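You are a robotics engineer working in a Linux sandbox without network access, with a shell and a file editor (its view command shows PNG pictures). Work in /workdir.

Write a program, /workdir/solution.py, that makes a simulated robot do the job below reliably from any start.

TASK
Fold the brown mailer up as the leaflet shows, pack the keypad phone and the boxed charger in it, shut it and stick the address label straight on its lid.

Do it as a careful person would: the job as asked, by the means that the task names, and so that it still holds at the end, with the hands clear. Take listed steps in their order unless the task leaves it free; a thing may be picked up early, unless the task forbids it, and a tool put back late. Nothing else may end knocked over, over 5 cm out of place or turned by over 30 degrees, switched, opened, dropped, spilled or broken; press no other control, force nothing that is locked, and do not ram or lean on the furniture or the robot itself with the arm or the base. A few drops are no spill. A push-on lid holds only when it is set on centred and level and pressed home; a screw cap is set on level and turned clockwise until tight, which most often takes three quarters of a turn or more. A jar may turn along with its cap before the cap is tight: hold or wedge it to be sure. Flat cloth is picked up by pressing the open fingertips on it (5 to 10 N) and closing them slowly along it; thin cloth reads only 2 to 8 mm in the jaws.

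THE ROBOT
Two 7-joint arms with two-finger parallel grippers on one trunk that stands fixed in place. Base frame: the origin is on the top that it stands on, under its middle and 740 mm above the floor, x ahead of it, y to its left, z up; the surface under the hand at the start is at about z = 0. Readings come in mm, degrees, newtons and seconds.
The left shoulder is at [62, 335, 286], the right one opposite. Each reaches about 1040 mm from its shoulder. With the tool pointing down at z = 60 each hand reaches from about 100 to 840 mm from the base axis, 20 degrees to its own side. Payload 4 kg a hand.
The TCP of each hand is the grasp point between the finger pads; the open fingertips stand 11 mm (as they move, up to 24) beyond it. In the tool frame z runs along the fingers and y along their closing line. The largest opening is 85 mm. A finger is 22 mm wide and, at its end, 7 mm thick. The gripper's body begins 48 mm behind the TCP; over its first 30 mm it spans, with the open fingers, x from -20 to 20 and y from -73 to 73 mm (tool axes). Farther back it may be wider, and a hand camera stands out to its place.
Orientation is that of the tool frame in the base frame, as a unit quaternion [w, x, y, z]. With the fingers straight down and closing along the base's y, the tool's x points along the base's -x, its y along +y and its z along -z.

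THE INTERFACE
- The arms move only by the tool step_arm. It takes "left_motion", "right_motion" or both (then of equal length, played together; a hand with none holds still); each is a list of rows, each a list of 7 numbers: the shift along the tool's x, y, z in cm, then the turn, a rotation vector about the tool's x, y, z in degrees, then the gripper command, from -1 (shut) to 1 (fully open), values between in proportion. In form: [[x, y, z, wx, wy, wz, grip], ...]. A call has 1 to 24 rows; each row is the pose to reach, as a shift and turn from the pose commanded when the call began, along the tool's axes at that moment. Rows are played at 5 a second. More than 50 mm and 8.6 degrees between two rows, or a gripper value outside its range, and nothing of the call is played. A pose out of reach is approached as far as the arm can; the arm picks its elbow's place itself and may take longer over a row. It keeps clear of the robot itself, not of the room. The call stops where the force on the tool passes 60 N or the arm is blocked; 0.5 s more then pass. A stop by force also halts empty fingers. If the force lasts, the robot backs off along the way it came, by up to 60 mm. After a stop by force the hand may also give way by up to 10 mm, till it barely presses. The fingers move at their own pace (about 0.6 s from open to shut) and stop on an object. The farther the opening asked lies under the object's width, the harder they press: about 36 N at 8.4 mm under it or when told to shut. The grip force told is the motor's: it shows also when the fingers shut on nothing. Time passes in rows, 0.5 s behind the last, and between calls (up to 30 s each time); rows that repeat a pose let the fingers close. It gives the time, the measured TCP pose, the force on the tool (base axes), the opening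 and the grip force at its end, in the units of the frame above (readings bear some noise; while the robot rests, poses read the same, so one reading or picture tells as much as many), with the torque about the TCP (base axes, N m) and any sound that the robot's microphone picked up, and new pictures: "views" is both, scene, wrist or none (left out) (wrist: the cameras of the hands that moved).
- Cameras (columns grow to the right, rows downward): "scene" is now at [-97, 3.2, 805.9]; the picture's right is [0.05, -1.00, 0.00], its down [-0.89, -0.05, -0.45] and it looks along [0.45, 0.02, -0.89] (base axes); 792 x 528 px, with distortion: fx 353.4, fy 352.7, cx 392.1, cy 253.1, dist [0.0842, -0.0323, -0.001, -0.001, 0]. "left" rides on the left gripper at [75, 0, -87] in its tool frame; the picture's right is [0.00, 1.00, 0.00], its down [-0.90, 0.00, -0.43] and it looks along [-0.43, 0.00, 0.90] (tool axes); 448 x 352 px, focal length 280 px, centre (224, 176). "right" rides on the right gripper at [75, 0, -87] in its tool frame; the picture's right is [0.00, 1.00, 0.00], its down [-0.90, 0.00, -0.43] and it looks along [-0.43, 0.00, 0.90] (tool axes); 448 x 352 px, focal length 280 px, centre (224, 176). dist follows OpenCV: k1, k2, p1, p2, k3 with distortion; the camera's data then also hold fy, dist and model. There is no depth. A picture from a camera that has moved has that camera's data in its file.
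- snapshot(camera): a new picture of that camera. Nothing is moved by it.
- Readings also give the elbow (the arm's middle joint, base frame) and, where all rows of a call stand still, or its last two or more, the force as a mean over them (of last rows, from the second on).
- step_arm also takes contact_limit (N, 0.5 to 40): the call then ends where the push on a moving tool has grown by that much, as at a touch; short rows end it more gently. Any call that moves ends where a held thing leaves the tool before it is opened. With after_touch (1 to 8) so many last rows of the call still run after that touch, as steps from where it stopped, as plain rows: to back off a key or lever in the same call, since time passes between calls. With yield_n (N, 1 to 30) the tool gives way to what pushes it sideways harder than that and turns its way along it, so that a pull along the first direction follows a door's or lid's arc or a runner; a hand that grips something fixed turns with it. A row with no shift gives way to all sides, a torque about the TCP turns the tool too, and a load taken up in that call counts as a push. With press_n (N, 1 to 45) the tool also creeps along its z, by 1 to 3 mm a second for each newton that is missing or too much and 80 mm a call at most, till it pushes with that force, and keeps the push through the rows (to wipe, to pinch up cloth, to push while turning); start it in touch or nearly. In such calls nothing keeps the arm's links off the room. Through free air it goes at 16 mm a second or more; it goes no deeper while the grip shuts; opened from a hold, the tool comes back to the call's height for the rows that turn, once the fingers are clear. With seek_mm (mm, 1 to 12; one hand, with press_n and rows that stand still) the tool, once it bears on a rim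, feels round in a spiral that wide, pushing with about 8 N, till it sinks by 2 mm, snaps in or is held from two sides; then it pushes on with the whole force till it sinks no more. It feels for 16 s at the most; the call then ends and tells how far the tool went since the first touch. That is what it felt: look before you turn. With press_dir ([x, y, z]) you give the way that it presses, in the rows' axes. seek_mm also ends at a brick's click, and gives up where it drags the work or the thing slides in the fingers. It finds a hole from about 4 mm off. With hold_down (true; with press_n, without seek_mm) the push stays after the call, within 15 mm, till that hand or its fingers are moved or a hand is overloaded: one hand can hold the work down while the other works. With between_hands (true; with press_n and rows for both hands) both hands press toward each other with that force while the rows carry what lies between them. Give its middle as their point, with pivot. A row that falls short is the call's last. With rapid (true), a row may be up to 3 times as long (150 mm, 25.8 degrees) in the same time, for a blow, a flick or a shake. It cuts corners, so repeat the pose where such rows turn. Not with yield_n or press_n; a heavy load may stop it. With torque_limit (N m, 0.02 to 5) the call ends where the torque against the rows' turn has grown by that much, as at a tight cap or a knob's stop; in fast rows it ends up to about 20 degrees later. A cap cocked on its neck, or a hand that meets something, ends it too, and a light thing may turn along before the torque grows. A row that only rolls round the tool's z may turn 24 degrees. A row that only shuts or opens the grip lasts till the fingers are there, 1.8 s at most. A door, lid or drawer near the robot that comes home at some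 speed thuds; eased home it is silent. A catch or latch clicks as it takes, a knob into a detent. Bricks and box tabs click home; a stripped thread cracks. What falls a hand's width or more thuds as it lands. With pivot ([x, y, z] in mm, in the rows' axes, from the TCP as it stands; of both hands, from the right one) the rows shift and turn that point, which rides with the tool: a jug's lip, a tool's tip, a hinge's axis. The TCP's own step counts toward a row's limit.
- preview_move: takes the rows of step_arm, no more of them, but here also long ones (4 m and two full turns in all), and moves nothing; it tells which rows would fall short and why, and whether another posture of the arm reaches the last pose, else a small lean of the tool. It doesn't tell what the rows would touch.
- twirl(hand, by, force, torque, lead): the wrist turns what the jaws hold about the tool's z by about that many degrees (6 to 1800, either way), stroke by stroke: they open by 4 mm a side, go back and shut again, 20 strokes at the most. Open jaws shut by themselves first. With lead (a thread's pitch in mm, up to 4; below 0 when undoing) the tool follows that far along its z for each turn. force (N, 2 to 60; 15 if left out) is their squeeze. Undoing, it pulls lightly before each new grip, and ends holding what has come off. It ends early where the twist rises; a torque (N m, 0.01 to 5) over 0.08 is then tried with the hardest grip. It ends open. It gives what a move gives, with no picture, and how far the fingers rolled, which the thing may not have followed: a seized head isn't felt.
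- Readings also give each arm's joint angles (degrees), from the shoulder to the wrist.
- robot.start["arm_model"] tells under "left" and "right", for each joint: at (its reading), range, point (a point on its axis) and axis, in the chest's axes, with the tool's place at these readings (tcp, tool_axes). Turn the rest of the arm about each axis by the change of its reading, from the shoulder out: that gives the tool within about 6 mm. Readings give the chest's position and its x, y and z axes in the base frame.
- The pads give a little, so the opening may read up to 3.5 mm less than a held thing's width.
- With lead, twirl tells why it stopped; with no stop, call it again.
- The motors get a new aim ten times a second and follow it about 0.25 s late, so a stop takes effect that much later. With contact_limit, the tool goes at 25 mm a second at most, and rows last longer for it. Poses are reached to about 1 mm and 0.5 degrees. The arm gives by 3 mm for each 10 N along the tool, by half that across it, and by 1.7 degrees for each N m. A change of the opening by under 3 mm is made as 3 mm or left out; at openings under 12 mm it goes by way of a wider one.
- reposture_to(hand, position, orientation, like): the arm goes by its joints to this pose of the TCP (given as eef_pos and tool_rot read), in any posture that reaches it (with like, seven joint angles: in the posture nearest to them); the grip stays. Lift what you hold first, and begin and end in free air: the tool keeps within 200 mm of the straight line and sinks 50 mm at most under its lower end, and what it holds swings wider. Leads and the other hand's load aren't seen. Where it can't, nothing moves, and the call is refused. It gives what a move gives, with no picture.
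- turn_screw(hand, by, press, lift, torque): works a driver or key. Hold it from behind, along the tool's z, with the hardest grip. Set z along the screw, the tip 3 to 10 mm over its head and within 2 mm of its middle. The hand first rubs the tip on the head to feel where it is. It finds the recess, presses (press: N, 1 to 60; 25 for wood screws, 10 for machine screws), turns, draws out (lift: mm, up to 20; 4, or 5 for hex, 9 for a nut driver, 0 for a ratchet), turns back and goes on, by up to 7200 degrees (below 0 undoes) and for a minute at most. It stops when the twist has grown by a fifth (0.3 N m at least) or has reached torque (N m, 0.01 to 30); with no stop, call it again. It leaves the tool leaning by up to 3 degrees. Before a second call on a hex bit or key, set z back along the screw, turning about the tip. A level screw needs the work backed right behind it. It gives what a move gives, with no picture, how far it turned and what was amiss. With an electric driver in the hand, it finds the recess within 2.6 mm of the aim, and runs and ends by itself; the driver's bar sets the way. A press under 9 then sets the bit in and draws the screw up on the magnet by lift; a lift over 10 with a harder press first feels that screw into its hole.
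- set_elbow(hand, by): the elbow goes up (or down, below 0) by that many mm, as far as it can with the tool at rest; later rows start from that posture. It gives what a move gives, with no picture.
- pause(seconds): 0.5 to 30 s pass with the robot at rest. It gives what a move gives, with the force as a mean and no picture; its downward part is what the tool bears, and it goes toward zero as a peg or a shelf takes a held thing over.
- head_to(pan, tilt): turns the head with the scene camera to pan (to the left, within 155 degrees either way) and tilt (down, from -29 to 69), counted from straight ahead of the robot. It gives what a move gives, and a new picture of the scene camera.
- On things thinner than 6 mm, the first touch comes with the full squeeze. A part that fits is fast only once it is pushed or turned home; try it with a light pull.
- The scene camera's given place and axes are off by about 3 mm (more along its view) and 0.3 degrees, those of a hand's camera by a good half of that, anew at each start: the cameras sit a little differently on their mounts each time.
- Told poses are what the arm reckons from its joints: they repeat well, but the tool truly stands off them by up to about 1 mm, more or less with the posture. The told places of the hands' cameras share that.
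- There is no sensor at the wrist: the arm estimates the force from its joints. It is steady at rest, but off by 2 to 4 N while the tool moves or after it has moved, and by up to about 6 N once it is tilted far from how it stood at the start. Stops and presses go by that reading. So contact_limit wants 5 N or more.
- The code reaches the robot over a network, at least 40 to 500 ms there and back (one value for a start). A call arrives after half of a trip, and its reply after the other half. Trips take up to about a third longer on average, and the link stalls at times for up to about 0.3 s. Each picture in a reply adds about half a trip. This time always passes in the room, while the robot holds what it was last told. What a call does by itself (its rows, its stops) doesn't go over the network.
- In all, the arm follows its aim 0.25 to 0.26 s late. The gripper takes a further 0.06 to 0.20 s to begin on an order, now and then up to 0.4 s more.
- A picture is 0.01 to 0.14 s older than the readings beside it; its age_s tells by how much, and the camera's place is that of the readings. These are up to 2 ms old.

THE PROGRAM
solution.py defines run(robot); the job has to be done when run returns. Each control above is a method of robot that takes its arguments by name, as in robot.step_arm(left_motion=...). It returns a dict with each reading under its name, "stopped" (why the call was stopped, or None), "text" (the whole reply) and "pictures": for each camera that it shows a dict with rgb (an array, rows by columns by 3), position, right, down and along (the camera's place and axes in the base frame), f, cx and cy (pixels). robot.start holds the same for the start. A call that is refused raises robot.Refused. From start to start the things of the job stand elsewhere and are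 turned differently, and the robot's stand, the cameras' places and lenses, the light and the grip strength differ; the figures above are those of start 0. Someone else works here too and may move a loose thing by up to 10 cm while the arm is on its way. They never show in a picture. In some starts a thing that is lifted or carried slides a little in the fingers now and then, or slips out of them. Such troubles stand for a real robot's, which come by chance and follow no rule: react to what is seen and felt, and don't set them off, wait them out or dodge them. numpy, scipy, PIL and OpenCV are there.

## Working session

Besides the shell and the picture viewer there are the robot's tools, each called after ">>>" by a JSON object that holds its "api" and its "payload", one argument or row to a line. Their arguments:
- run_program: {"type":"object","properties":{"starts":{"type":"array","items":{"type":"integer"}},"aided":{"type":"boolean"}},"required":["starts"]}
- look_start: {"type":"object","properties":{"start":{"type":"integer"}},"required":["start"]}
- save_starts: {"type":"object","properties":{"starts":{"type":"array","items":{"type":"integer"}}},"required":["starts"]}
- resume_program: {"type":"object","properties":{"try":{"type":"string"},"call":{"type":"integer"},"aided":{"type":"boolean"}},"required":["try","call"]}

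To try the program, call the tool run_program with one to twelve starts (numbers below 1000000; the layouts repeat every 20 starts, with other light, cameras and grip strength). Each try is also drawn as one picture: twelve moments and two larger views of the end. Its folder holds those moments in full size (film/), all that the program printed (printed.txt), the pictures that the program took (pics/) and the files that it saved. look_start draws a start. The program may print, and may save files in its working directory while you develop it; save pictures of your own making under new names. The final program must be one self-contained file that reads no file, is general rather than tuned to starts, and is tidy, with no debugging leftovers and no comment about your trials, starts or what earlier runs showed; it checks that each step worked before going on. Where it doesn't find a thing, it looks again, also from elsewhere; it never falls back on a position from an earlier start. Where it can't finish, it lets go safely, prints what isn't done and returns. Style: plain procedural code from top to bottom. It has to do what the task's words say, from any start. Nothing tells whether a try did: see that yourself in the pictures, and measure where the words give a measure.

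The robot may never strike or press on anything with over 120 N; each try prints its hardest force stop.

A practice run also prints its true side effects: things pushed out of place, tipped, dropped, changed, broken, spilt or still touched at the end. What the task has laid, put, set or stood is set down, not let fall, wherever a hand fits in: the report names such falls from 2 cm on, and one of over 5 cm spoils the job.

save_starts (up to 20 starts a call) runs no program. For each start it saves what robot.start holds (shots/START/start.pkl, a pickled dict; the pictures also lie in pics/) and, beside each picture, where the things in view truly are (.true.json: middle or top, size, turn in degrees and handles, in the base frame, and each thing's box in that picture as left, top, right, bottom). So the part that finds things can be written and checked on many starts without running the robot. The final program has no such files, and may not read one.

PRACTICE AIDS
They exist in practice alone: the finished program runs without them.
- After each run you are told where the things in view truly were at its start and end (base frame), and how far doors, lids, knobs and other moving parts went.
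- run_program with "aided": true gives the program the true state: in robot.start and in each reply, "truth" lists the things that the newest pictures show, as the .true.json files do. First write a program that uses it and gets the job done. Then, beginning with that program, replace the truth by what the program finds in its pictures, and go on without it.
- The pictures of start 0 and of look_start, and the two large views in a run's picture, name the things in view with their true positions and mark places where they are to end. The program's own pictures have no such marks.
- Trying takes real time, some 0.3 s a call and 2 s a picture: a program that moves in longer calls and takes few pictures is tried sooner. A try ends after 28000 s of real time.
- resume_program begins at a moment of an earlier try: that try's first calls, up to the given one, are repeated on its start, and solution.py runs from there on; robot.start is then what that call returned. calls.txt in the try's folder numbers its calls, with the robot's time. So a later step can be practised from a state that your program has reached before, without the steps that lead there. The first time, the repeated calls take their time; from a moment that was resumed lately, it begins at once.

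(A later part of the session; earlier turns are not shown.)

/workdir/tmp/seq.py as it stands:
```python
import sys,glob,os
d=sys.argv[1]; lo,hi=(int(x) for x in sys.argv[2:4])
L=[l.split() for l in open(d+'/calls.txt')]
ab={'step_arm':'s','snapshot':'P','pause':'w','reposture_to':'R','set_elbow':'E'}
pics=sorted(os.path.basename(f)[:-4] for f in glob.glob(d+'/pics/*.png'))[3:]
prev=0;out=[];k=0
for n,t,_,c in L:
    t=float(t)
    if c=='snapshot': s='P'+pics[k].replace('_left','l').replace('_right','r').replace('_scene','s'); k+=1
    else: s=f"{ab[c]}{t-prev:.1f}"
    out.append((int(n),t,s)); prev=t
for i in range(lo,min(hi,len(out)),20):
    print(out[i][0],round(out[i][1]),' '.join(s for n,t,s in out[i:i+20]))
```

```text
truly, at the end (base frame, mm): address label middle [351.0, 7.0, 64.0], turned -97.0 degrees; brown mailer right wall top middle [361.0, 94.0, 65.0], turned to 85.8 degrees (shut 90.0, open 0.0); brown mailer left wall top middle [339.0, -95.0, 65.0], turned to 86.1 degrees (shut 90.0, open 0.0); brown mailer right outer wall middle [362.0, 98.0, 33.0], turned to 89.6 degrees (shut 90.0, open 0.0); label feeder middle [472.0, -313.0, 38.0], turned -102.0 degrees; brown mailer left outer wall middle [338.0, -98.0, 33.0], turned to 89.6 degrees (shut 90.0, open 0.0); brown mailer right inner wall middle [361.0, 91.0, 34.0], turned to 93.5 degrees (shut 90.0, open 0.0); brown mailer left lid wing middle [339.0, -84.0, 39.0], turned to 95.6 degrees (shut 90.0, open 0.0); brown mailer left inner wall middle [339.0, -91.0, 34.0], turned to 93.2 degrees (shut 90.0, open 0.0); brown mailer lid middle [350.0, 0.0, 62.0], turned to 91.2 degrees (shut 90.0, open 0.0); leaflet middle [620.0, 261.0, 133.0], turned -91.0 degrees; brown mailer front wall middle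 [404.0, -7.0, 33.0], turned to 89.2 degrees (shut 90.0, open 0.0); brown mailer tuck flap middle [401.0, -6.0, 32.0], turned to 88.4 degrees (shut 90.0, open 0.0); brown mailer back wall middle [297.0, 6.0, 33.0], turned to 91.2 degrees (shut 90.0, open 0.0)
truly, parts that move: brown mailer right lid wing turns from 90 (shut) to 0 (open) degrees: 0 at the start, -0.6 to 170.2 on the way, 100.3 at the end; brown mailer right back ear turns from 90 (shut) to 0 (open) degrees: 0 at the start, -48.7 to 159.7 on the way, 89.5 at the end; brown mailer lid turns from 90 (shut) to 0 (open) degrees: -0 at the start, -52.6 to 91.5 on the way, 91.2 at the end; brown mailer tuck flap turns from 90 (shut) to 0 (open) degrees: -0 at the start, -0 to 139.8 on the way, 88.4 at the end; brown mailer right wall top turns from 90 (shut) to 0 (open) degrees: 0 at the start, -0.9 to 92.8 on the way, 85.8 at the end; brown mailer right inner wall turns from 90 (shut) to 0 (open) degrees: 0 at the start, 0 to 108.3 on the way, 93.5 at the end; brown mailer right outer wall turns from 90 (shut) to 0 (open) degrees: -0 at the start, -0 to 90.4 on the way, 89.6 at the end; brown mailer back wall turns from 90 (shut) to 0 (open) degrees: -0 at the start, -0.1 to 153.4 on the way, 91.2 at the end
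Done.

start 1071: the program ran to its end; ended at 1272 s after 692 calls; force stops 0; side effects: none; picture: runs/083_start1071/film.png
truly, at the start (base frame, mm): brown mailer middle [255.0, -46.0, 2.0], turned 162.0 degrees; keypad phone middle [199.0, 303.0, 8.0], turned -58.0 degrees; brown mailer inside top [254.0, -50.0, 3.0], turned 162.0 degrees; boxed charger middle [375.0, 196.0, 12.0], turned 139.0 degrees; address label middle [432.0, -353.0, 75.0], turned -67.0 degrees; label feeder middle [466.0, -339.0, 38.0], turned -67.0 degrees; brown mailer left inner wall middle [445.0, -106.0, 2.0], turned to 0.0 degrees (shut 90.0, open 0.0); leaflet middle [617.0, 264.0, 133.0], turned -90.0 degrees; brown mailer left wall top middle [412.0, -95.0, 2.0], turned to 0.0 degrees (shut 90.0, open 0.0); brown mailer left back ear middle [343.0, -162.0, 2.0], turned to 0.0 degrees (shut 90.0, open 0.0); brown mailer left outer wall middle [379.0, -85.0, 2.0], turned to -0.0 degrees (shut 90.0, open 0.0); brown mailer left lid wing middle [309.0, -241.0, 2.0], turned to 0.0 degrees (shut 90.0, open 0.0); brown mailer left front ear middle [393.0, -1.0, 2.0], turned to -0.0 degrees (shut 90.0, open 0.0); brown mailer front wall middle [280.0, 35.0, 2.0], turned to 0.0 degrees (shut 90.0, open 0.0); brown mailer back wall middle [229.0, -127.0, 2.0], turned to -0.0 degrees (shut 90.0, open 0.0); brown mailer lid middle [204.0, -207.0, 2.0], turned to -0.0 degrees (shut 90.0, open 0.0)
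truly, at the end (base frame, mm): address label middle [395.0, 11.0, 64.0], turned 92.0 degrees; brown mailer right wall top middle [392.0, 98.0, 64.0], turned to 92.2 degrees (shut 90.0, open 0.0); brown mailer left wall top middle [399.0, -92.0, 65.0], turned to 85.5 degrees (shut 90.0, open 0.0); brown mailer right outer wall middle [391.0, 102.0, 33.0], turned to 89.6 degrees (shut 90.0, open 0.0); brown mailer right inner wall middle [392.0, 95.0, 33.0], turned to 87.1 degrees (shut 90.0, open 0.0); brown mailer left outer wall middle [399.0, -95.0, 33.0], turned to 89.6 degrees (shut 90.0, open 0.0); brown mailer left lid wing middle [398.0, -82.0, 40.0], turned to 95.2 degrees (shut 90.0, open 0.0); brown mailer left inner wall middle [399.0, -88.0, 34.0], turned to 93.8 degrees (shut 90.0, open 0.0); label feeder middle [466.0, -339.0, 38.0], turned -67.0 degrees; brown mailer lid middle [395.0, 3.0, 63.0], turned to 90.8 degrees (shut 90.0, open 0.0); leaflet middle [617.0, 264.0, 133.0], turned -90.0 degrees; brown mailer back wall middle [342.0, 1.0, 33.0], turned to 91.2 degrees (shut 90.0, open 0.0); brown mailer tuck flap middle [447.0, 5.0, 33.0], turned to 88.8 degrees (shut 90.0, open 0.0); brown mailer front wall middle [450.0, 5.0, 33.0], turned to 89.2 degrees (shut 90.0, open 0.0)
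truly, parts that move: brown mailer left inner wall turns from 90 (shut) to 0 (open) degrees: 0 at the start, 0 to 110.8 on the way, 93.8 at the end; brown mailer left wall top turns from 90 (shut) to 0 (open) degrees: 0 at the start, 0 to 87 on the way, 85.5 at the end; brown mailer left back ear turns from 90 (shut) to 0 (open) degrees: 0 at the start, -19.8 to 157.7 on the way, 89.5 at the end; brown mailer left outer wall turns from 90 (shut) to 0 (open) degrees: -0 at the start, -0 to 90.5 on the way, 89.6 at the end; brown mailer left lid wing turns from 90 (shut) to 0 (open) degrees: 0 at the start, 0 to 166.3 on the way, 95.2 at the end; brown mailer left front ear turns from 90 (shut) to 0 (open) degrees: -0 at the start, -8.9 to 158.7 on the way, 89.6 at the end; brown mailer front wall turns from 90 (shut) to 0 (open) degrees: 0 at the start, 0 to 139.3 on the way, 89.2 at the end; brown mailer back wall turns from 90 (shut) to 0 (open) degrees: -0 at the start, -0.1 to 151.9 on the way, 91.2 at the end
Trying again: the fingers did not close on the phone
Trying again: the wing stood on edge between the fingers
Trying again: stopped in row 2 (left hand): the held thing left the tool; the commanded pose is now the measured one
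Done.

start 1072: the program ran to its end; ended at 1158 s after 598 calls; force stops 0; side effects: none; picture: runs/083_start1072/film.png
truly, at the start (base frame, mm): brown mailer middle [241.0, 40.0, 2.0], turned -173.0 degrees; keypad phone middle [362.0, 196.0, 8.0], turned 0.0 degrees; brown mailer inside top [241.0, 36.0, 3.0], turned -173.0 degrees; boxed charger middle [270.0, 282.0, 12.0], turned -172.0 degrees; address label middle [435.0, -404.0, 75.0], turned -99.0 degrees; brown mailer left lid wing middle [371.0, -114.0, 2.0], turned to 0.0 degrees (shut 90.0, open 0.0); brown mailer left back ear middle [369.0, -28.0, 2.0], turned to 0.0 degrees (shut 90.0, open 0.0); brown mailer left front ear middle [348.0, 139.0, 2.0], turned to -0.0 degrees (shut 90.0, open 0.0); leaflet middle [645.0, 304.0, 133.0], turned -91.0 degrees; brown mailer left inner wall middle [438.0, 65.0, 2.0], turned to 0.0 degrees (shut 90.0, open 0.0); brown mailer left wall top middle [404.0, 61.0, 2.0], turned to 0.0 degrees (shut 90.0, open 0.0); brown mailer left outer wall middle [370.0, 57.0, 2.0], turned to -0.0 degrees (shut 90.0, open 0.0); brown mailer lid middle [262.0, -128.0, 2.0], turned to -0.0 degrees (shut 90.0, open 0.0); brown mailer tuck flap middle [272.0, -207.0, 2.0], turned to -0.0 degrees (shut 90.0, open 0.0); brown mailer back wall middle [252.0, -45.0, 2.0], turned to -0.0 degrees (shut 90.0, open 0.0); brown mailer front wall middle [230.0, 125.0, 2.0], turned to 0.0 degrees (shut 90.0, open 0.0)
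truly, at the end (base frame, mm): address label middle [358.0, 9.0, 64.0], turned -99.0 degrees; brown mailer right wall top middle [370.0, 96.0, 65.0], turned to 87.0 degrees (shut 90.0, open 0.0); brown mailer left wall top middle [342.0, -92.0, 65.0], turned to 86.4 degrees (shut 90.0, open 0.0); brown mailer right outer wall middle [370.0, 100.0, 33.0], turned to 89.6 degrees (shut 90.0, open 0.0); brown mailer right inner wall middle [369.0, 92.0, 34.0], turned to 92.3 degrees (shut 90.0, open 0.0); brown mailer left outer wall middle [341.0, -95.0, 33.0], turned to 89.6 degrees (shut 90.0, open 0.0); brown mailer left lid wing middle [342.0, -82.0, 39.0], turned to 95.3 degrees (shut 90.0, open 0.0); brown mailer left inner wall middle [342.0, -88.0, 34.0], turned to 92.9 degrees (shut 90.0, open 0.0); brown mailer lid middle [356.0, 2.0, 62.0], turned to 91.2 degrees (shut 90.0, open 0.0); label feeder middle [472.0, -409.0, 38.0], turned -99.0 degrees; brown mailer front wall middle [410.0, -6.0, 33.0], turned to 89.2 degrees (shut 90.0, open 0.0); brown mailer tuck flap middle [407.0, -6.0, 32.0], turned to 88.4 degrees (shut 90.0, open 0.0); brown mailer back wall middle [303.0, 10.0, 33.0], turned to 91.2 degrees (shut 90.0, open 0.0); leaflet middle [645.0, 304.0, 133.0], turned -91.0 degrees
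truly, parts that move: brown mailer left lid wing turns from 90 (shut) to 0 (open) degrees: 0 at the start, 0 to 165.8 on the way, 95.3 at the end; brown mailer left back ear turns from 90 (shut) to 0 (open) degrees: 0 at the start, -25.3 to 158.2 on the way, 89.5 at the end; brown mailer left front ear turns from 90 (shut) to 0 (open) degrees: -0 at the start, -6.5 to 160.9 on the way, 89.5 at the end; brown mailer left inner wall turns from 90 (shut) to 0 (open) degrees: 0 at the start, 0 to 110.1 on the way, 92.9 at the end; brown mailer left wall top turns from 90 (shut) to 0 (open) degrees: 0 at the start, 0 to 93.4 on the way, 86.4 at the end; brown mailer left outer wall turns from 90 (shut) to 0 (open) degrees: -0 at the start, -0 to 90.4 on the way, 89.6 at the end; brown mailer lid turns from 90 (shut) to 0 (open) degrees: -0 at the start, -53.2 to 91.5 on the way, 91.2 at the end; brown mailer tuck flap turns from 90 (shut) to 0 (open) degrees: -0 at the start, -0 to 140.3 on the way, 88.4 at the end
Done.

start 1073: the program ran to its end; ended at 1084 s after 589 calls; force stops 0; side effects: none; picture: runs/083_start1073/film.png
truly, at the start (base frame, mm): brown mailer middle [331.0, 20.0, 2.0], turned -179.0 degrees; keypad phone middle [299.0, 226.0, 8.0], turned 157.0 degrees; brown mailer inside top [331.0, 16.0, 3.0], turned -179.0 degrees; boxed charger middle [455.0, 311.0, 12.0], turned -82.0 degrees; address label middle [395.0, -414.0, 75.0], turned -92.0 degrees; brown mailer left front ear middle [447.0, 107.0, 2.0], turned to -0.0 degrees (shut 90.0, open 0.0); brown mailer front wall middle [328.0, 105.0, 2.0], turned to 0.0 degrees (shut 90.0, open 0.0); brown mailer left outer wall middle [461.0, 23.0, 2.0], turned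 to -0.0 degrees (shut 90.0, open 0.0); leaflet middle [645.0, 304.0, 133.0], turned -90.0 degrees; brown mailer left wall top middle [495.0, 24.0, 2.0], turned to 0.0 degrees (shut 90.0, open 0.0); brown mailer left lid wing middle [445.0, -147.0, 2.0], turned to 0.0 degrees (shut 90.0, open 0.0); brown mailer left inner wall middle [530.0, 24.0, 2.0], turned to 0.0 degrees (shut 90.0, open 0.0); brown mailer left back ear middle [451.0, -62.0, 2.0], turned to 0.0 degrees (shut 90.0, open 0.0); brown mailer lid middle [335.0, -150.0, 2.0], turned to -0.0 degrees (shut 90.0, open 0.0); brown mailer tuck flap middle [337.0, -230.0, 2.0], turned to -0.0 degrees (shut 90.0, open 0.0); brown mailer back wall middle [333.0, -66.0, 2.0], turned to -0.0 degrees (shut 90.0, open 0.0)
truly, at the end (base frame, mm): address label middle [395.0, 10.0, 65.0], turned 92.0 degrees; brown mailer right wall top middle [394.0, 99.0, 65.0], turned to 88.3 degrees (shut 90.0, open 0.0); brown mailer left wall top middle [401.0, -91.0, 65.0], turned to 85.1 degrees (shut 90.0, open 0.0); brown mailer right outer wall middle [393.0, 102.0, 33.0], turned to 89.6 degrees (shut 90.0, open 0.0); brown mailer right lid wing middle [394.0, 87.0, 41.0], turned to 99.5 degrees (shut 90.0, open 0.0); brown mailer right inner wall middle [394.0, 95.0, 34.0], turned to 91.0 degrees (shut 90.0, open 0.0); brown mailer left outer wall middle [401.0, -94.0, 33.0], turned to 89.6 degrees (shut 90.0, open 0.0); brown mailer left lid wing middle [400.0, -81.0, 41.0], turned to 95.6 degrees (shut 90.0, open 0.0); brown mailer left inner wall middle [401.0, -87.0, 34.0], turned to 94.2 degrees (shut 90.0, open 0.0); brown mailer lid middle [397.0, 4.0, 64.0], turned to 89.8 degrees (shut 90.0, open 0.0);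 label feeder middle [432.0, -415.0, 38.0], turned -92.0 degrees; brown mailer back wall middle [344.0, 2.0, 33.0], turned to 91.2 degrees (shut 90.0, open 0.0); brown mailer tuck flap middle [449.0, 6.0, 35.0], turned to 89.9 degrees (shut 90.0, open 0.0); brown mailer front wall middle [452.0, 6.0, 33.0], turned to 89.1 degrees (shut 90.0, open 0.0); leaflet middle [645.0, 304.0, 133.0], turned -90.0 degrees
truly, parts that move: brown mailer left front ear turns from 90 (shut) to 0 (open) degrees: -0 at the start, -7.3 to 157.9 on the way, 89.5 at the end; brown mailer front wall turns from 90 (shut) to 0 (open) degrees: 0 at the start, 0 to 138.5 on the way, 89.1 at the end; brown mailer left outer wall turns from 90 (shut) to 0 (open) degrees: -0 at the start, -0 to 90.4 on the way, 89.6 at the end; brown mailer left wall top turns from 90 (shut) to 0 (open) degrees: 0 at the start, 0 to 93.4 on the way, 85.1 at the end; brown mailer left lid wing turns from 90 (shut) to 0 (open) degrees: 0 at the start, 0 to 165.5 on the way, 95.6 at the end; brown mailer left inner wall turns from 90 (shut) to 0 (open) degrees: 0 at the start, 0 to 109.8 on the way, 94.2 at the end; brown mailer left back ear turns from 90 (shut) to 0 (open) degrees: 0 at the start, -42.9 to 158.1 on the way, 89.5 at the end; brown mailer lid turns from 90 (shut) to 0 (open) degrees: -0 at the start, -52.7 to 91.4 on the way, 89.8 at the end
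Done.

start 1074: the program ran to its end; ended at 1035 s after 563 calls; force stops 0; side effects: none; picture: runs/083_start1074/film.png
truly, at the start (base frame, mm): brown mailer middle [274.0, -85.0, 2.0], turned -14.0 degrees; keypad phone middle [138.0, 167.0, 8.0], turned -103.0 degrees; brown mailer inside top [275.0, -81.0, 3.0], turned -14.0 degrees; boxed charger middle [465.0, 278.0, 12.0], turned 69.0 degrees; address label middle [422.0, -349.0, 75.0], turned -77.0 degrees; label feeder middle [458.0, -340.0, 38.0], turned -77.0 degrees; brown mailer right lid wing middle [423.0, 52.0, 2.0], turned to 0.0 degrees (shut 90.0, open 0.0); brown mailer tuck flap middle [336.0, 157.0, 2.0], turned to -0.0 degrees (shut 90.0, open 0.0); brown mailer lid middle [317.0, 79.0, 2.0], turned to -0.0 degrees (shut 90.0, open 0.0); brown mailer right front ear middle [369.0, -196.0, 2.0], turned to -0.0 degrees (shut 90.0, open 0.0); brown mailer right back ear middle [410.0, -33.0, 2.0], turned to 0.0 degrees (shut 90.0, open 0.0); brown mailer right inner wall middle [467.0, -135.0, 2.0], turned to 0.0 degrees (shut 90.0, open 0.0); leaflet middle [641.0, 315.0, 133.0], turned -90.0 degrees; brown mailer right wall top middle [434.0, -126.0, 2.0], turned to 0.0 degrees (shut 90.0, open 0.0); brown mailer back wall middle [296.0, -2.0, 2.0], turned to -0.0 degrees (shut 90.0, open 0.0); brown mailer right outer wall middle [400.0, -118.0, 2.0], turned to -0.0 degrees (shut 90.0, open 0.0)
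truly, at the end (base frame, mm): address label middle [352.0, 7.0, 64.0], turned 80.0 degrees; brown mailer right wall top middle [367.0, 94.0, 65.0], turned to 88.9 degrees (shut 90.0, open 0.0); brown mailer left wall top middle [334.0, -94.0, 65.0], turned to 90.8 degrees (shut 90.0, open 0.0); brown mailer right outer wall middle [368.0, 97.0, 33.0], turned to 89.6 degrees (shut 90.0, open 0.0); brown mailer left outer wall middle [333.0, -97.0, 33.0], turned to 89.6 degrees (shut 90.0, open 0.0); brown mailer left lid wing middle [335.0, -84.0, 40.0], turned to 95.4 degrees (shut 90.0, open 0.0); brown mailer right inner wall middle [367.0, 90.0, 34.0], turned to 90.5 degrees (shut 90.0, open 0.0); brown mailer left inner wall middle [335.0, -90.0, 33.0], turned to 88.6 degrees (shut 90.0, open 0.0); label feeder middle [458.0, -340.0, 38.0], turned -77.0 degrees; brown mailer lid middle [350.0, 0.0, 63.0], turned to 90.8 degrees (shut 90.0, open 0.0); brown mailer front wall middle [404.0, -10.0, 33.0], turned to 89.2 degrees (shut 90.0, open 0.0); brown mailer tuck flap middle [401.0, -9.0, 33.0], turned to 88.9 degrees (shut 90.0, open 0.0); brown mailer back wall middle [298.0, 9.0, 33.0], turned to 91.2 degrees (shut 90.0, open 0.0); leaflet middle [641.0, 315.0, 133.0], turned -90.0 degrees
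truly, parts that move: brown mailer right lid wing turns from 90 (shut) to 0 (open) degrees: 0 at the start, -0.3 to 170 on the way, 99.5 at the end; brown mailer tuck flap turns from 90 (shut) to 0 (open) degrees: -0 at the start, -0 to 141.5 on the way, 88.9 at the end; brown mailer lid turns from 90 (shut) to 0 (open) degrees: -0 at the start, -52.3 to 91.4 on the way, 90.8 at the end; brown mailer right front ear turns from 90 (shut) to 0 (open) degrees: -0 at the start, -8.6 to 157 on the way, 89.5 at the end; brown mailer right back ear turns from 90 (shut) to 0 (open) degrees: 0 at the start, -46.2 to 166.1 on the way, 89.5 at the end; brown mailer right inner wall turns from 90 (shut) to 0 (open) degrees: 0 at the start, 0 to 109.9 on the way, 90.5 at the end; brown mailer right wall top turns from 90 (shut) to 0 (open) degrees: 0 at the start, -1 to 92.7 on the way, 88.9 at the end; brown mailer back wall turns from 90 (shut) to 0 (open) degrees: -0 at the start, -0.1 to 152.7 on the way, 91.2 at the end
Done.

start 1077: the program ran to its end; ended at 1114 s after 625 calls; force stops 0; side effects: none; picture: runs/083_start1077/film.png
truly, at the start (base frame, mm): brown mailer middle [397.0, -177.0, 2.0], turned -111.0 degrees; keypad phone middle [154.0, 209.0, 8.0], turned 18.0 degrees; brown mailer inside top [401.0, -178.0, 3.0], turned -111.0 degrees; boxed charger middle [118.0, -7.0, 12.0], turned 63.0 degrees; address label middle [352.0, -510.0, 75.0], turned -68.0 degrees; label feeder middle [386.0, -497.0, 38.0], turned -68.0 degrees; brown mailer left front ear middle [361.0, -36.0, 2.0], turned to -0.0 degrees (shut 90.0, open 0.0); brown mailer left wall top middle [457.0, -23.0, 2.0], turned to 0.0 degrees (shut 90.0,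 open 0.0); brown mailer left outer wall middle [444.0, -56.0, 2.0], turned to -0.0 degrees (shut 90.0, open 0.0); brown mailer left inner wall middle [469.0, 9.0, 2.0], turned to 0.0 degrees (shut 90.0, open 0.0); brown mailer front wall middle [318.0, -146.0, 2.0], turned to 0.0 degrees (shut 90.0, open 0.0); brown mailer left back ear middle [518.0, -96.0, 2.0], turned to 0.0 degrees (shut 90.0, open 0.0); brown mailer right inner wall middle [325.0, -362.0, 2.0], turned to 0.0 degrees (shut 90.0, open 0.0); brown mailer right back ear middle [433.0, -318.0, 2.0], turned to 0.0 degrees (shut 90.0, open 0.0); brown mailer right wall top middle [337.0, -330.0, 2.0], turned to 0.0 degrees (shut 90.0, open 0.0); brown mailer right lid wing middle [515.0, -341.0, 2.0], turned to 0.0 degrees (shut 90.0, open 0.0)
truly, at the end (base frame, mm): address label middle [395.0, 10.0, 64.0], turned 91.0 degrees; brown mailer right wall top middle [394.0, 97.0, 65.0], turned to 87.5 degrees (shut 90.0, open 0.0); brown mailer left wall top middle [398.0, -94.0, 65.0], turned to 86.2 degrees (shut 90.0, open 0.0); brown mailer right outer wall middle [394.0, 100.0, 33.0], turned to 89.6 degrees (shut 90.0, open 0.0); brown mailer left outer wall middle [398.0, -97.0, 33.0], turned to 89.6 degrees (shut 90.0, open 0.0); brown mailer right lid wing middle [393.0, 85.0, 39.0], turned to 99.3 degrees (shut 90.0, open 0.0); brown mailer right inner wall middle [394.0, 93.0, 34.0], turned to 91.8 degrees (shut 90.0, open 0.0); brown mailer left lid wing middle [396.0, -83.0, 39.0], turned to 95.1 degrees (shut 90.0, open 0.0); brown mailer left inner wall middle [398.0, -90.0, 34.0], turned to 93.2 degrees (shut 90.0, open 0.0); leaflet middle [607.0, 208.0, 133.0], turned -86.0 degrees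; brown mailer lid middle [396.0, 2.0, 62.0], turned to 91.1 degrees (shut 90.0, open 0.0); brown mailer back wall middle [343.0, 1.0, 33.0], turned to 91.2 degrees (shut 90.0, open 0.0); brown mailer tuck flap middle [447.0, 3.0, 32.0], turned to 88.5 degrees (shut 90.0, open 0.0); brown mailer front wall middle [450.0, 3.0, 33.0], turned to 89.2 degrees (shut 90.0, open 0.0); label feeder middle [387.0, -497.0, 38.0], turned -68.0 degrees
truly, parts that move: brown mailer left front ear turns from 90 (shut) to 0 (open) degrees: -0 at the start, -4.5 to 160.6 on the way, 89.5 at the end; brown mailer left wall top turns from 90 (shut) to 0 (open) degrees: 0 at the start, 0 to 93 on the way, 86.2 at the end; brown mailer left outer wall turns from 90 (shut) to 0 (open) degrees: -0 at the start, -0 to 90.4 on the way, 89.6 at the end; brown mailer left inner wall turns from 90 (shut) to 0 (open) degrees: 0 at the start, 0 to 110.7 on the way, 93.2 at the end; brown mailer front wall turns from 90 (shut) to 0 (open) degrees: 0 at the start, 0 to 137 on the way, 89.2 at the end; brown mailer left back ear turns from 90 (shut) to 0 (open) degrees: 0 at the start, -42.1 to 157.8 on the way, 89.5 at the end; brown mailer right inner wall turns from 90 (shut) to 0 (open) degrees: 0 at the start, 0 to 109.6 on the way, 91.8 at the end; brown mailer right back ear turns from 90 (shut) to 0 (open) degrees: 0 at the start, -42.1 to 165.7 on the way, 89.5 at the end
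Done.

start 1078: the program ran to its end; ended at 1020 s after 550 calls; force stops 0; side effects: none; picture: runs/083_start1078/film.png
truly, at the start (base frame, mm): brown mailer middle [441.0, -66.0, 2.0], turned 104.0 degrees; keypad phone middle [205.0, 146.0, 8.0], turned 143.0 degrees; brown mailer inside top [437.0, -67.0, 3.0], turned 104.0 degrees; boxed charger middle [422.0, 321.0, 12.0], turned 157.0 degrees; address label middle [240.0, -404.0, 75.0], turned -70.0 degrees; leaflet middle [642.0, 308.0, 133.0], turned -91.0 degrees; brown mailer right front ear middle [495.0, 69.0, 2.0], turned to -0.0 degrees (shut 90.0, open 0.0); brown mailer right inner wall middle [394.0, 128.0, 2.0], turned to 0.0 degrees (shut 90.0, open 0.0); brown mailer right wall top middle [402.0, 94.0, 2.0], turned to 0.0 degrees (shut 90.0, open 0.0); brown mailer right outer wall middle [410.0, 60.0, 2.0], turned to -0.0 degrees (shut 90.0, open 0.0); brown mailer left back ear middle [387.0, -201.0, 2.0], turned to 0.0 degrees (shut 90.0, open 0.0); brown mailer left outer wall middle [472.0, -192.0, 2.0], turned to -0.0 degrees (shut 90.0, open 0.0); brown mailer left wall top middle [480.0, -226.0, 2.0], turned to 0.0 degrees (shut 90.0, open 0.0); brown mailer right back ear middle [331.0, 30.0, 2.0], turned to 0.0 degrees (shut 90.0, open 0.0); brown mailer front wall middle [524.0, -46.0, 2.0], turned to 0.0 degrees (shut 90.0, open 0.0); brown mailer left inner wall middle [488.0, -259.0, 2.0], turned to 0.0 degrees (shut 90.0, open 0.0)
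truly, at the end (base frame, mm): address label middle [393.0, 6.0, 64.0], turned 91.0 degrees; brown mailer left wall top middle [394.0, -97.0, 65.0], turned to 88.5 degrees (shut 90.0, open 0.0); brown mailer right wall top middle [390.0, 94.0, 65.0], turned to 88.4 degrees (shut 90.0, open 0.0); brown mailer left outer wall middle [394.0, -100.0, 33.0], turned to 89.6 degrees (shut 90.0, open 0.0); brown mailer right outer wall middle [390.0, 97.0, 33.0], turned to 89.6 degrees (shut 90.0, open 0.0); brown mailer left lid wing middle [393.0, -87.0, 40.0], turned to 95.1 degrees (shut 90.0, open 0.0); brown mailer left inner wall middle [394.0, -93.0, 34.0], turned to 90.9 degrees (shut 90.0, open 0.0); brown mailer right inner wall middle [390.0, 90.0, 34.0], turned to 91.0 degrees (shut 90.0, open 0.0); label feeder middle [275.0, -391.0, 38.0], turned -70.0 degrees; brown mailer lid middle [392.0, -2.0, 63.0], turned to 90.8 degrees (shut 90.0, open 0.0); brown mailer back wall middle [339.0, -3.0, 33.0], turned to 91.2 degrees (shut 90.0, open 0.0); brown mailer tuck flap middle [444.0, -1.0, 33.0], turned to 88.9 degrees (shut 90.0, open 0.0); brown mailer front wall middle [447.0, -1.0, 33.0], turned to 89.2 degrees (shut 90.0, open 0.0); leaflet middle [642.0, 308.0, 133.0], turned -91.0 degrees
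truly, parts that move: brown mailer right front ear turns from 90 (shut) to 0 (open) degrees: -0 at the start, -4.9 to 159.6 on the way, 89.5 at the end; brown mailer right inner wall turns from 90 (shut) to 0 (open) degrees: 0 at the start, 0 to 109.3 on the way, 91 at the end; brown mailer right wall top turns from 90 (shut) to 0 (open) degrees: 0 at the start, -0.6 to 93.2 on the way, 88.4 at the end; brown mailer right outer wall turns from 90 (shut) to 0 (open) degrees: -0 at the start, -0 to 90.5 on the way, 89.6 at the end; brown mailer left back ear turns from 90 (shut) to 0 (open) degrees: 0 at the start, -27.8 to 156.4 on the way, 89.5 at the end; brown mailer left outer wall turns from 90 (shut) to 0 (open) degrees: -0 at the start, -0 to 90.4 on the way, 89.6 at the end; brown mailer left wall top turns from 90 (shut) to 0 (open) degrees: 0 at the start, 0 to 93.1 on the way, 88.5 at the end; brown mailer right back ear turns from 90 (shut) to 0 (open) degrees: 0 at the start, -27.8 to 162.6 on the way, 89.5 at the end
Done.
```

```bash
cd /workdir; cmp solution.py tmp/final_v3.py && echo same; ls runs/083_start1067; ls runs/083_start1067/pics | wc -l; cat runs/083_start1067/printed.txt; python3 tmp/seq.py runs/083_start1067 0 400 | cut -c1-200 | head -150
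```

```text
same
calls.txt
film
film.png
pics
printed.txt
solution.py
504
Trying again: stopped in row 4 (left hand): the force on the tool passed its limit at 60 N (the readings are from after the stop); the commanded pose is now the measured one
Trying again: the flap did not come up
Trying again: the flap did not come up
Trying again: the phone is not where it was
Trying again: the phone was not found
Trying again: the phone was not found
Trying again: the phone was not found
Stopped: the phone is not where it was. Not done: packing the phone, packing the charger, shutting the lid, laying the label, pressing the label, clearing the hands.
1 0 P001l P002r P003s R7.6 R8.3 s1.4 P009l P010r P011s P012l P013r P014s P015l P017r P018s P019l P020r P021s s7.1 P024l
21 41 P025r P026s R10.8 s1.3 s0.9 s1.0 P032l P033r P034s s1.7 s1.2 s1.2 s2.8 s1.1 s0.9 s0.8 E1.5 s1.0 s3.0 w6.6
41 78 s1.4 s1.0 s1.0 P052r P053s s11.6 R3.5 s1.0 s1.0 s1.0 s1.4 P062r P063s s2.1 s1.2 s4.4 s2.0 s0.7 s1.2 s1.6
61 114 P072r P073s s1.6 R3.0 s1.9 s1.0 s1.0 R1.4 P081r P082l P083s s1.7 s0.8 s1.2 s1.2 s3.5 s1.0 s1.4 s0.8 s1.4
81 138 s0.8 s1.4 s0.9 s1.8 s0.8 R4.0 P101l P102r P103s R6.7 s1.9 s0.8 s1.0 R1.4 P110r P111l P112s s1.7 s0.8 s1.2
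101 164 s1.2 s3.5 s1.0 s1.4 s1.3 s2.7 s1.0 s1.4 s1.2 s2.8 s1.0 s0.8 s1.4 s0.8 s1.4 s1.0 s1.2 R3.8 P137l P138r
121 193 P139s R6.2 s1.0 s1.5 s1.1 R1.4 P146r P147l P148s s1.7 s0.8 s1.2 s1.2 s3.5 s1.0 s1.4 s1.2 s2.8 s1.2 s1.4
141 223 s1.2 s2.8 s1.2 s0.8 s1.4 s0.8 s1.4 s1.0 s1.4 R3.8 P172l P173r P174s R6.8 s2.0 s0.7 s1.0 R1.6 P180r P181l
161 250 P182s s1.7 s0.8 s2.0 s1.2 s2.8 s1.0 s3.5 w6.7 s1.3 s1.0 s1.0 P195l P196s s1.5 R1.4 s0.8 R1.7 R3.6 s1.4
181 286 s1.7 P204r P205l P206s s2.1 s1.2 s1.2 s2.4 s1.6 s1.6 s2.4 w3.5 s2.2 s1.0 s1.2 P219l P220r P221s s11.8 s1.9
201 323 s1.8 s2.0 s1.8 s2.0 P229l P230s s2.0 s1.2 s5.3 s3.0 s3.1 E1.2 s1.0 s0.8 s1.2 s1.6 P242l P243s s1.0 R1.9
221 361 R8.4 s1.2 s1.2 s0.8 s1.2 R1.5 P252l P253r P254s s2.3 s5.0 w10.6 s4.4 s1.0 P261l P262r P263s s12.7 s1.3 s0.9
241 407 s1.2 R2.8 s1.0 P270l P271s s2.1 s1.2 s1.8 s0.7 s1.3 s1.5 P278l P279s s1.2 R8.0 s1.0 s1.1 s1.7 s1.0 P286l
261 434 P287r P288s s2.0 s1.2 s1.0 P292l P293r P294s s1.1 s1.5 R1.8 s4.4 w4.5 s2.6 s1.0 s0.9 R1.8 P304l P305r P306s
281 460 s1.4 s0.9 R2.7 s0.9 R1.6 s0.9 R1.4 s0.9 R1.0 s1.2 s3.2 w4.6 s1.7 s0.8 s0.9 s1.0 R1.4 s0.9 R1.6 s1.1
301 490 s1.0 R2.2 P330l P331r P332s s1.4 s1.1 R2.6 s0.9 R1.7 s1.7 R1.8 s0.8 s2.2 s1.2 s2.2 s0.9 s1.2 s1.6 s1.0
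321 518 w2.6 s1.5 s0.9 R1.8 s0.9 s0.8 R1.8 P356l P357r P358s s2.0 s0.8 R1.5 s2.4 s2.4 s1.9 s1.0 R1.5 s0.8 s0.8
341 543 s2.0 s1.2 s1.4 s1.2 s3.0 s0.8 s2.8 s1.3 s1.3 s1.0 s1.4 R1.7 s1.6 P383l P384r P385s s5.0 s1.6 s1.4 s0.9
361 576 R5.1 s1.0 s0.8 R1.4 s4.2 s1.3 w4.6 s1.6 s0.8 P400l P401r P402s s1.9 s1.2 s1.6 s10.5 R1.4 s1.0 s1.0 R8.0
381 620 s1.0 P412l P413s s2.1 s1.2 s1.8 s0.8 s1.2 s1.6 P420l P421s s1.2 R2.6 s1.8 s1.1 R1.9 s1.0 R1.6 s1.1 s1.2
```

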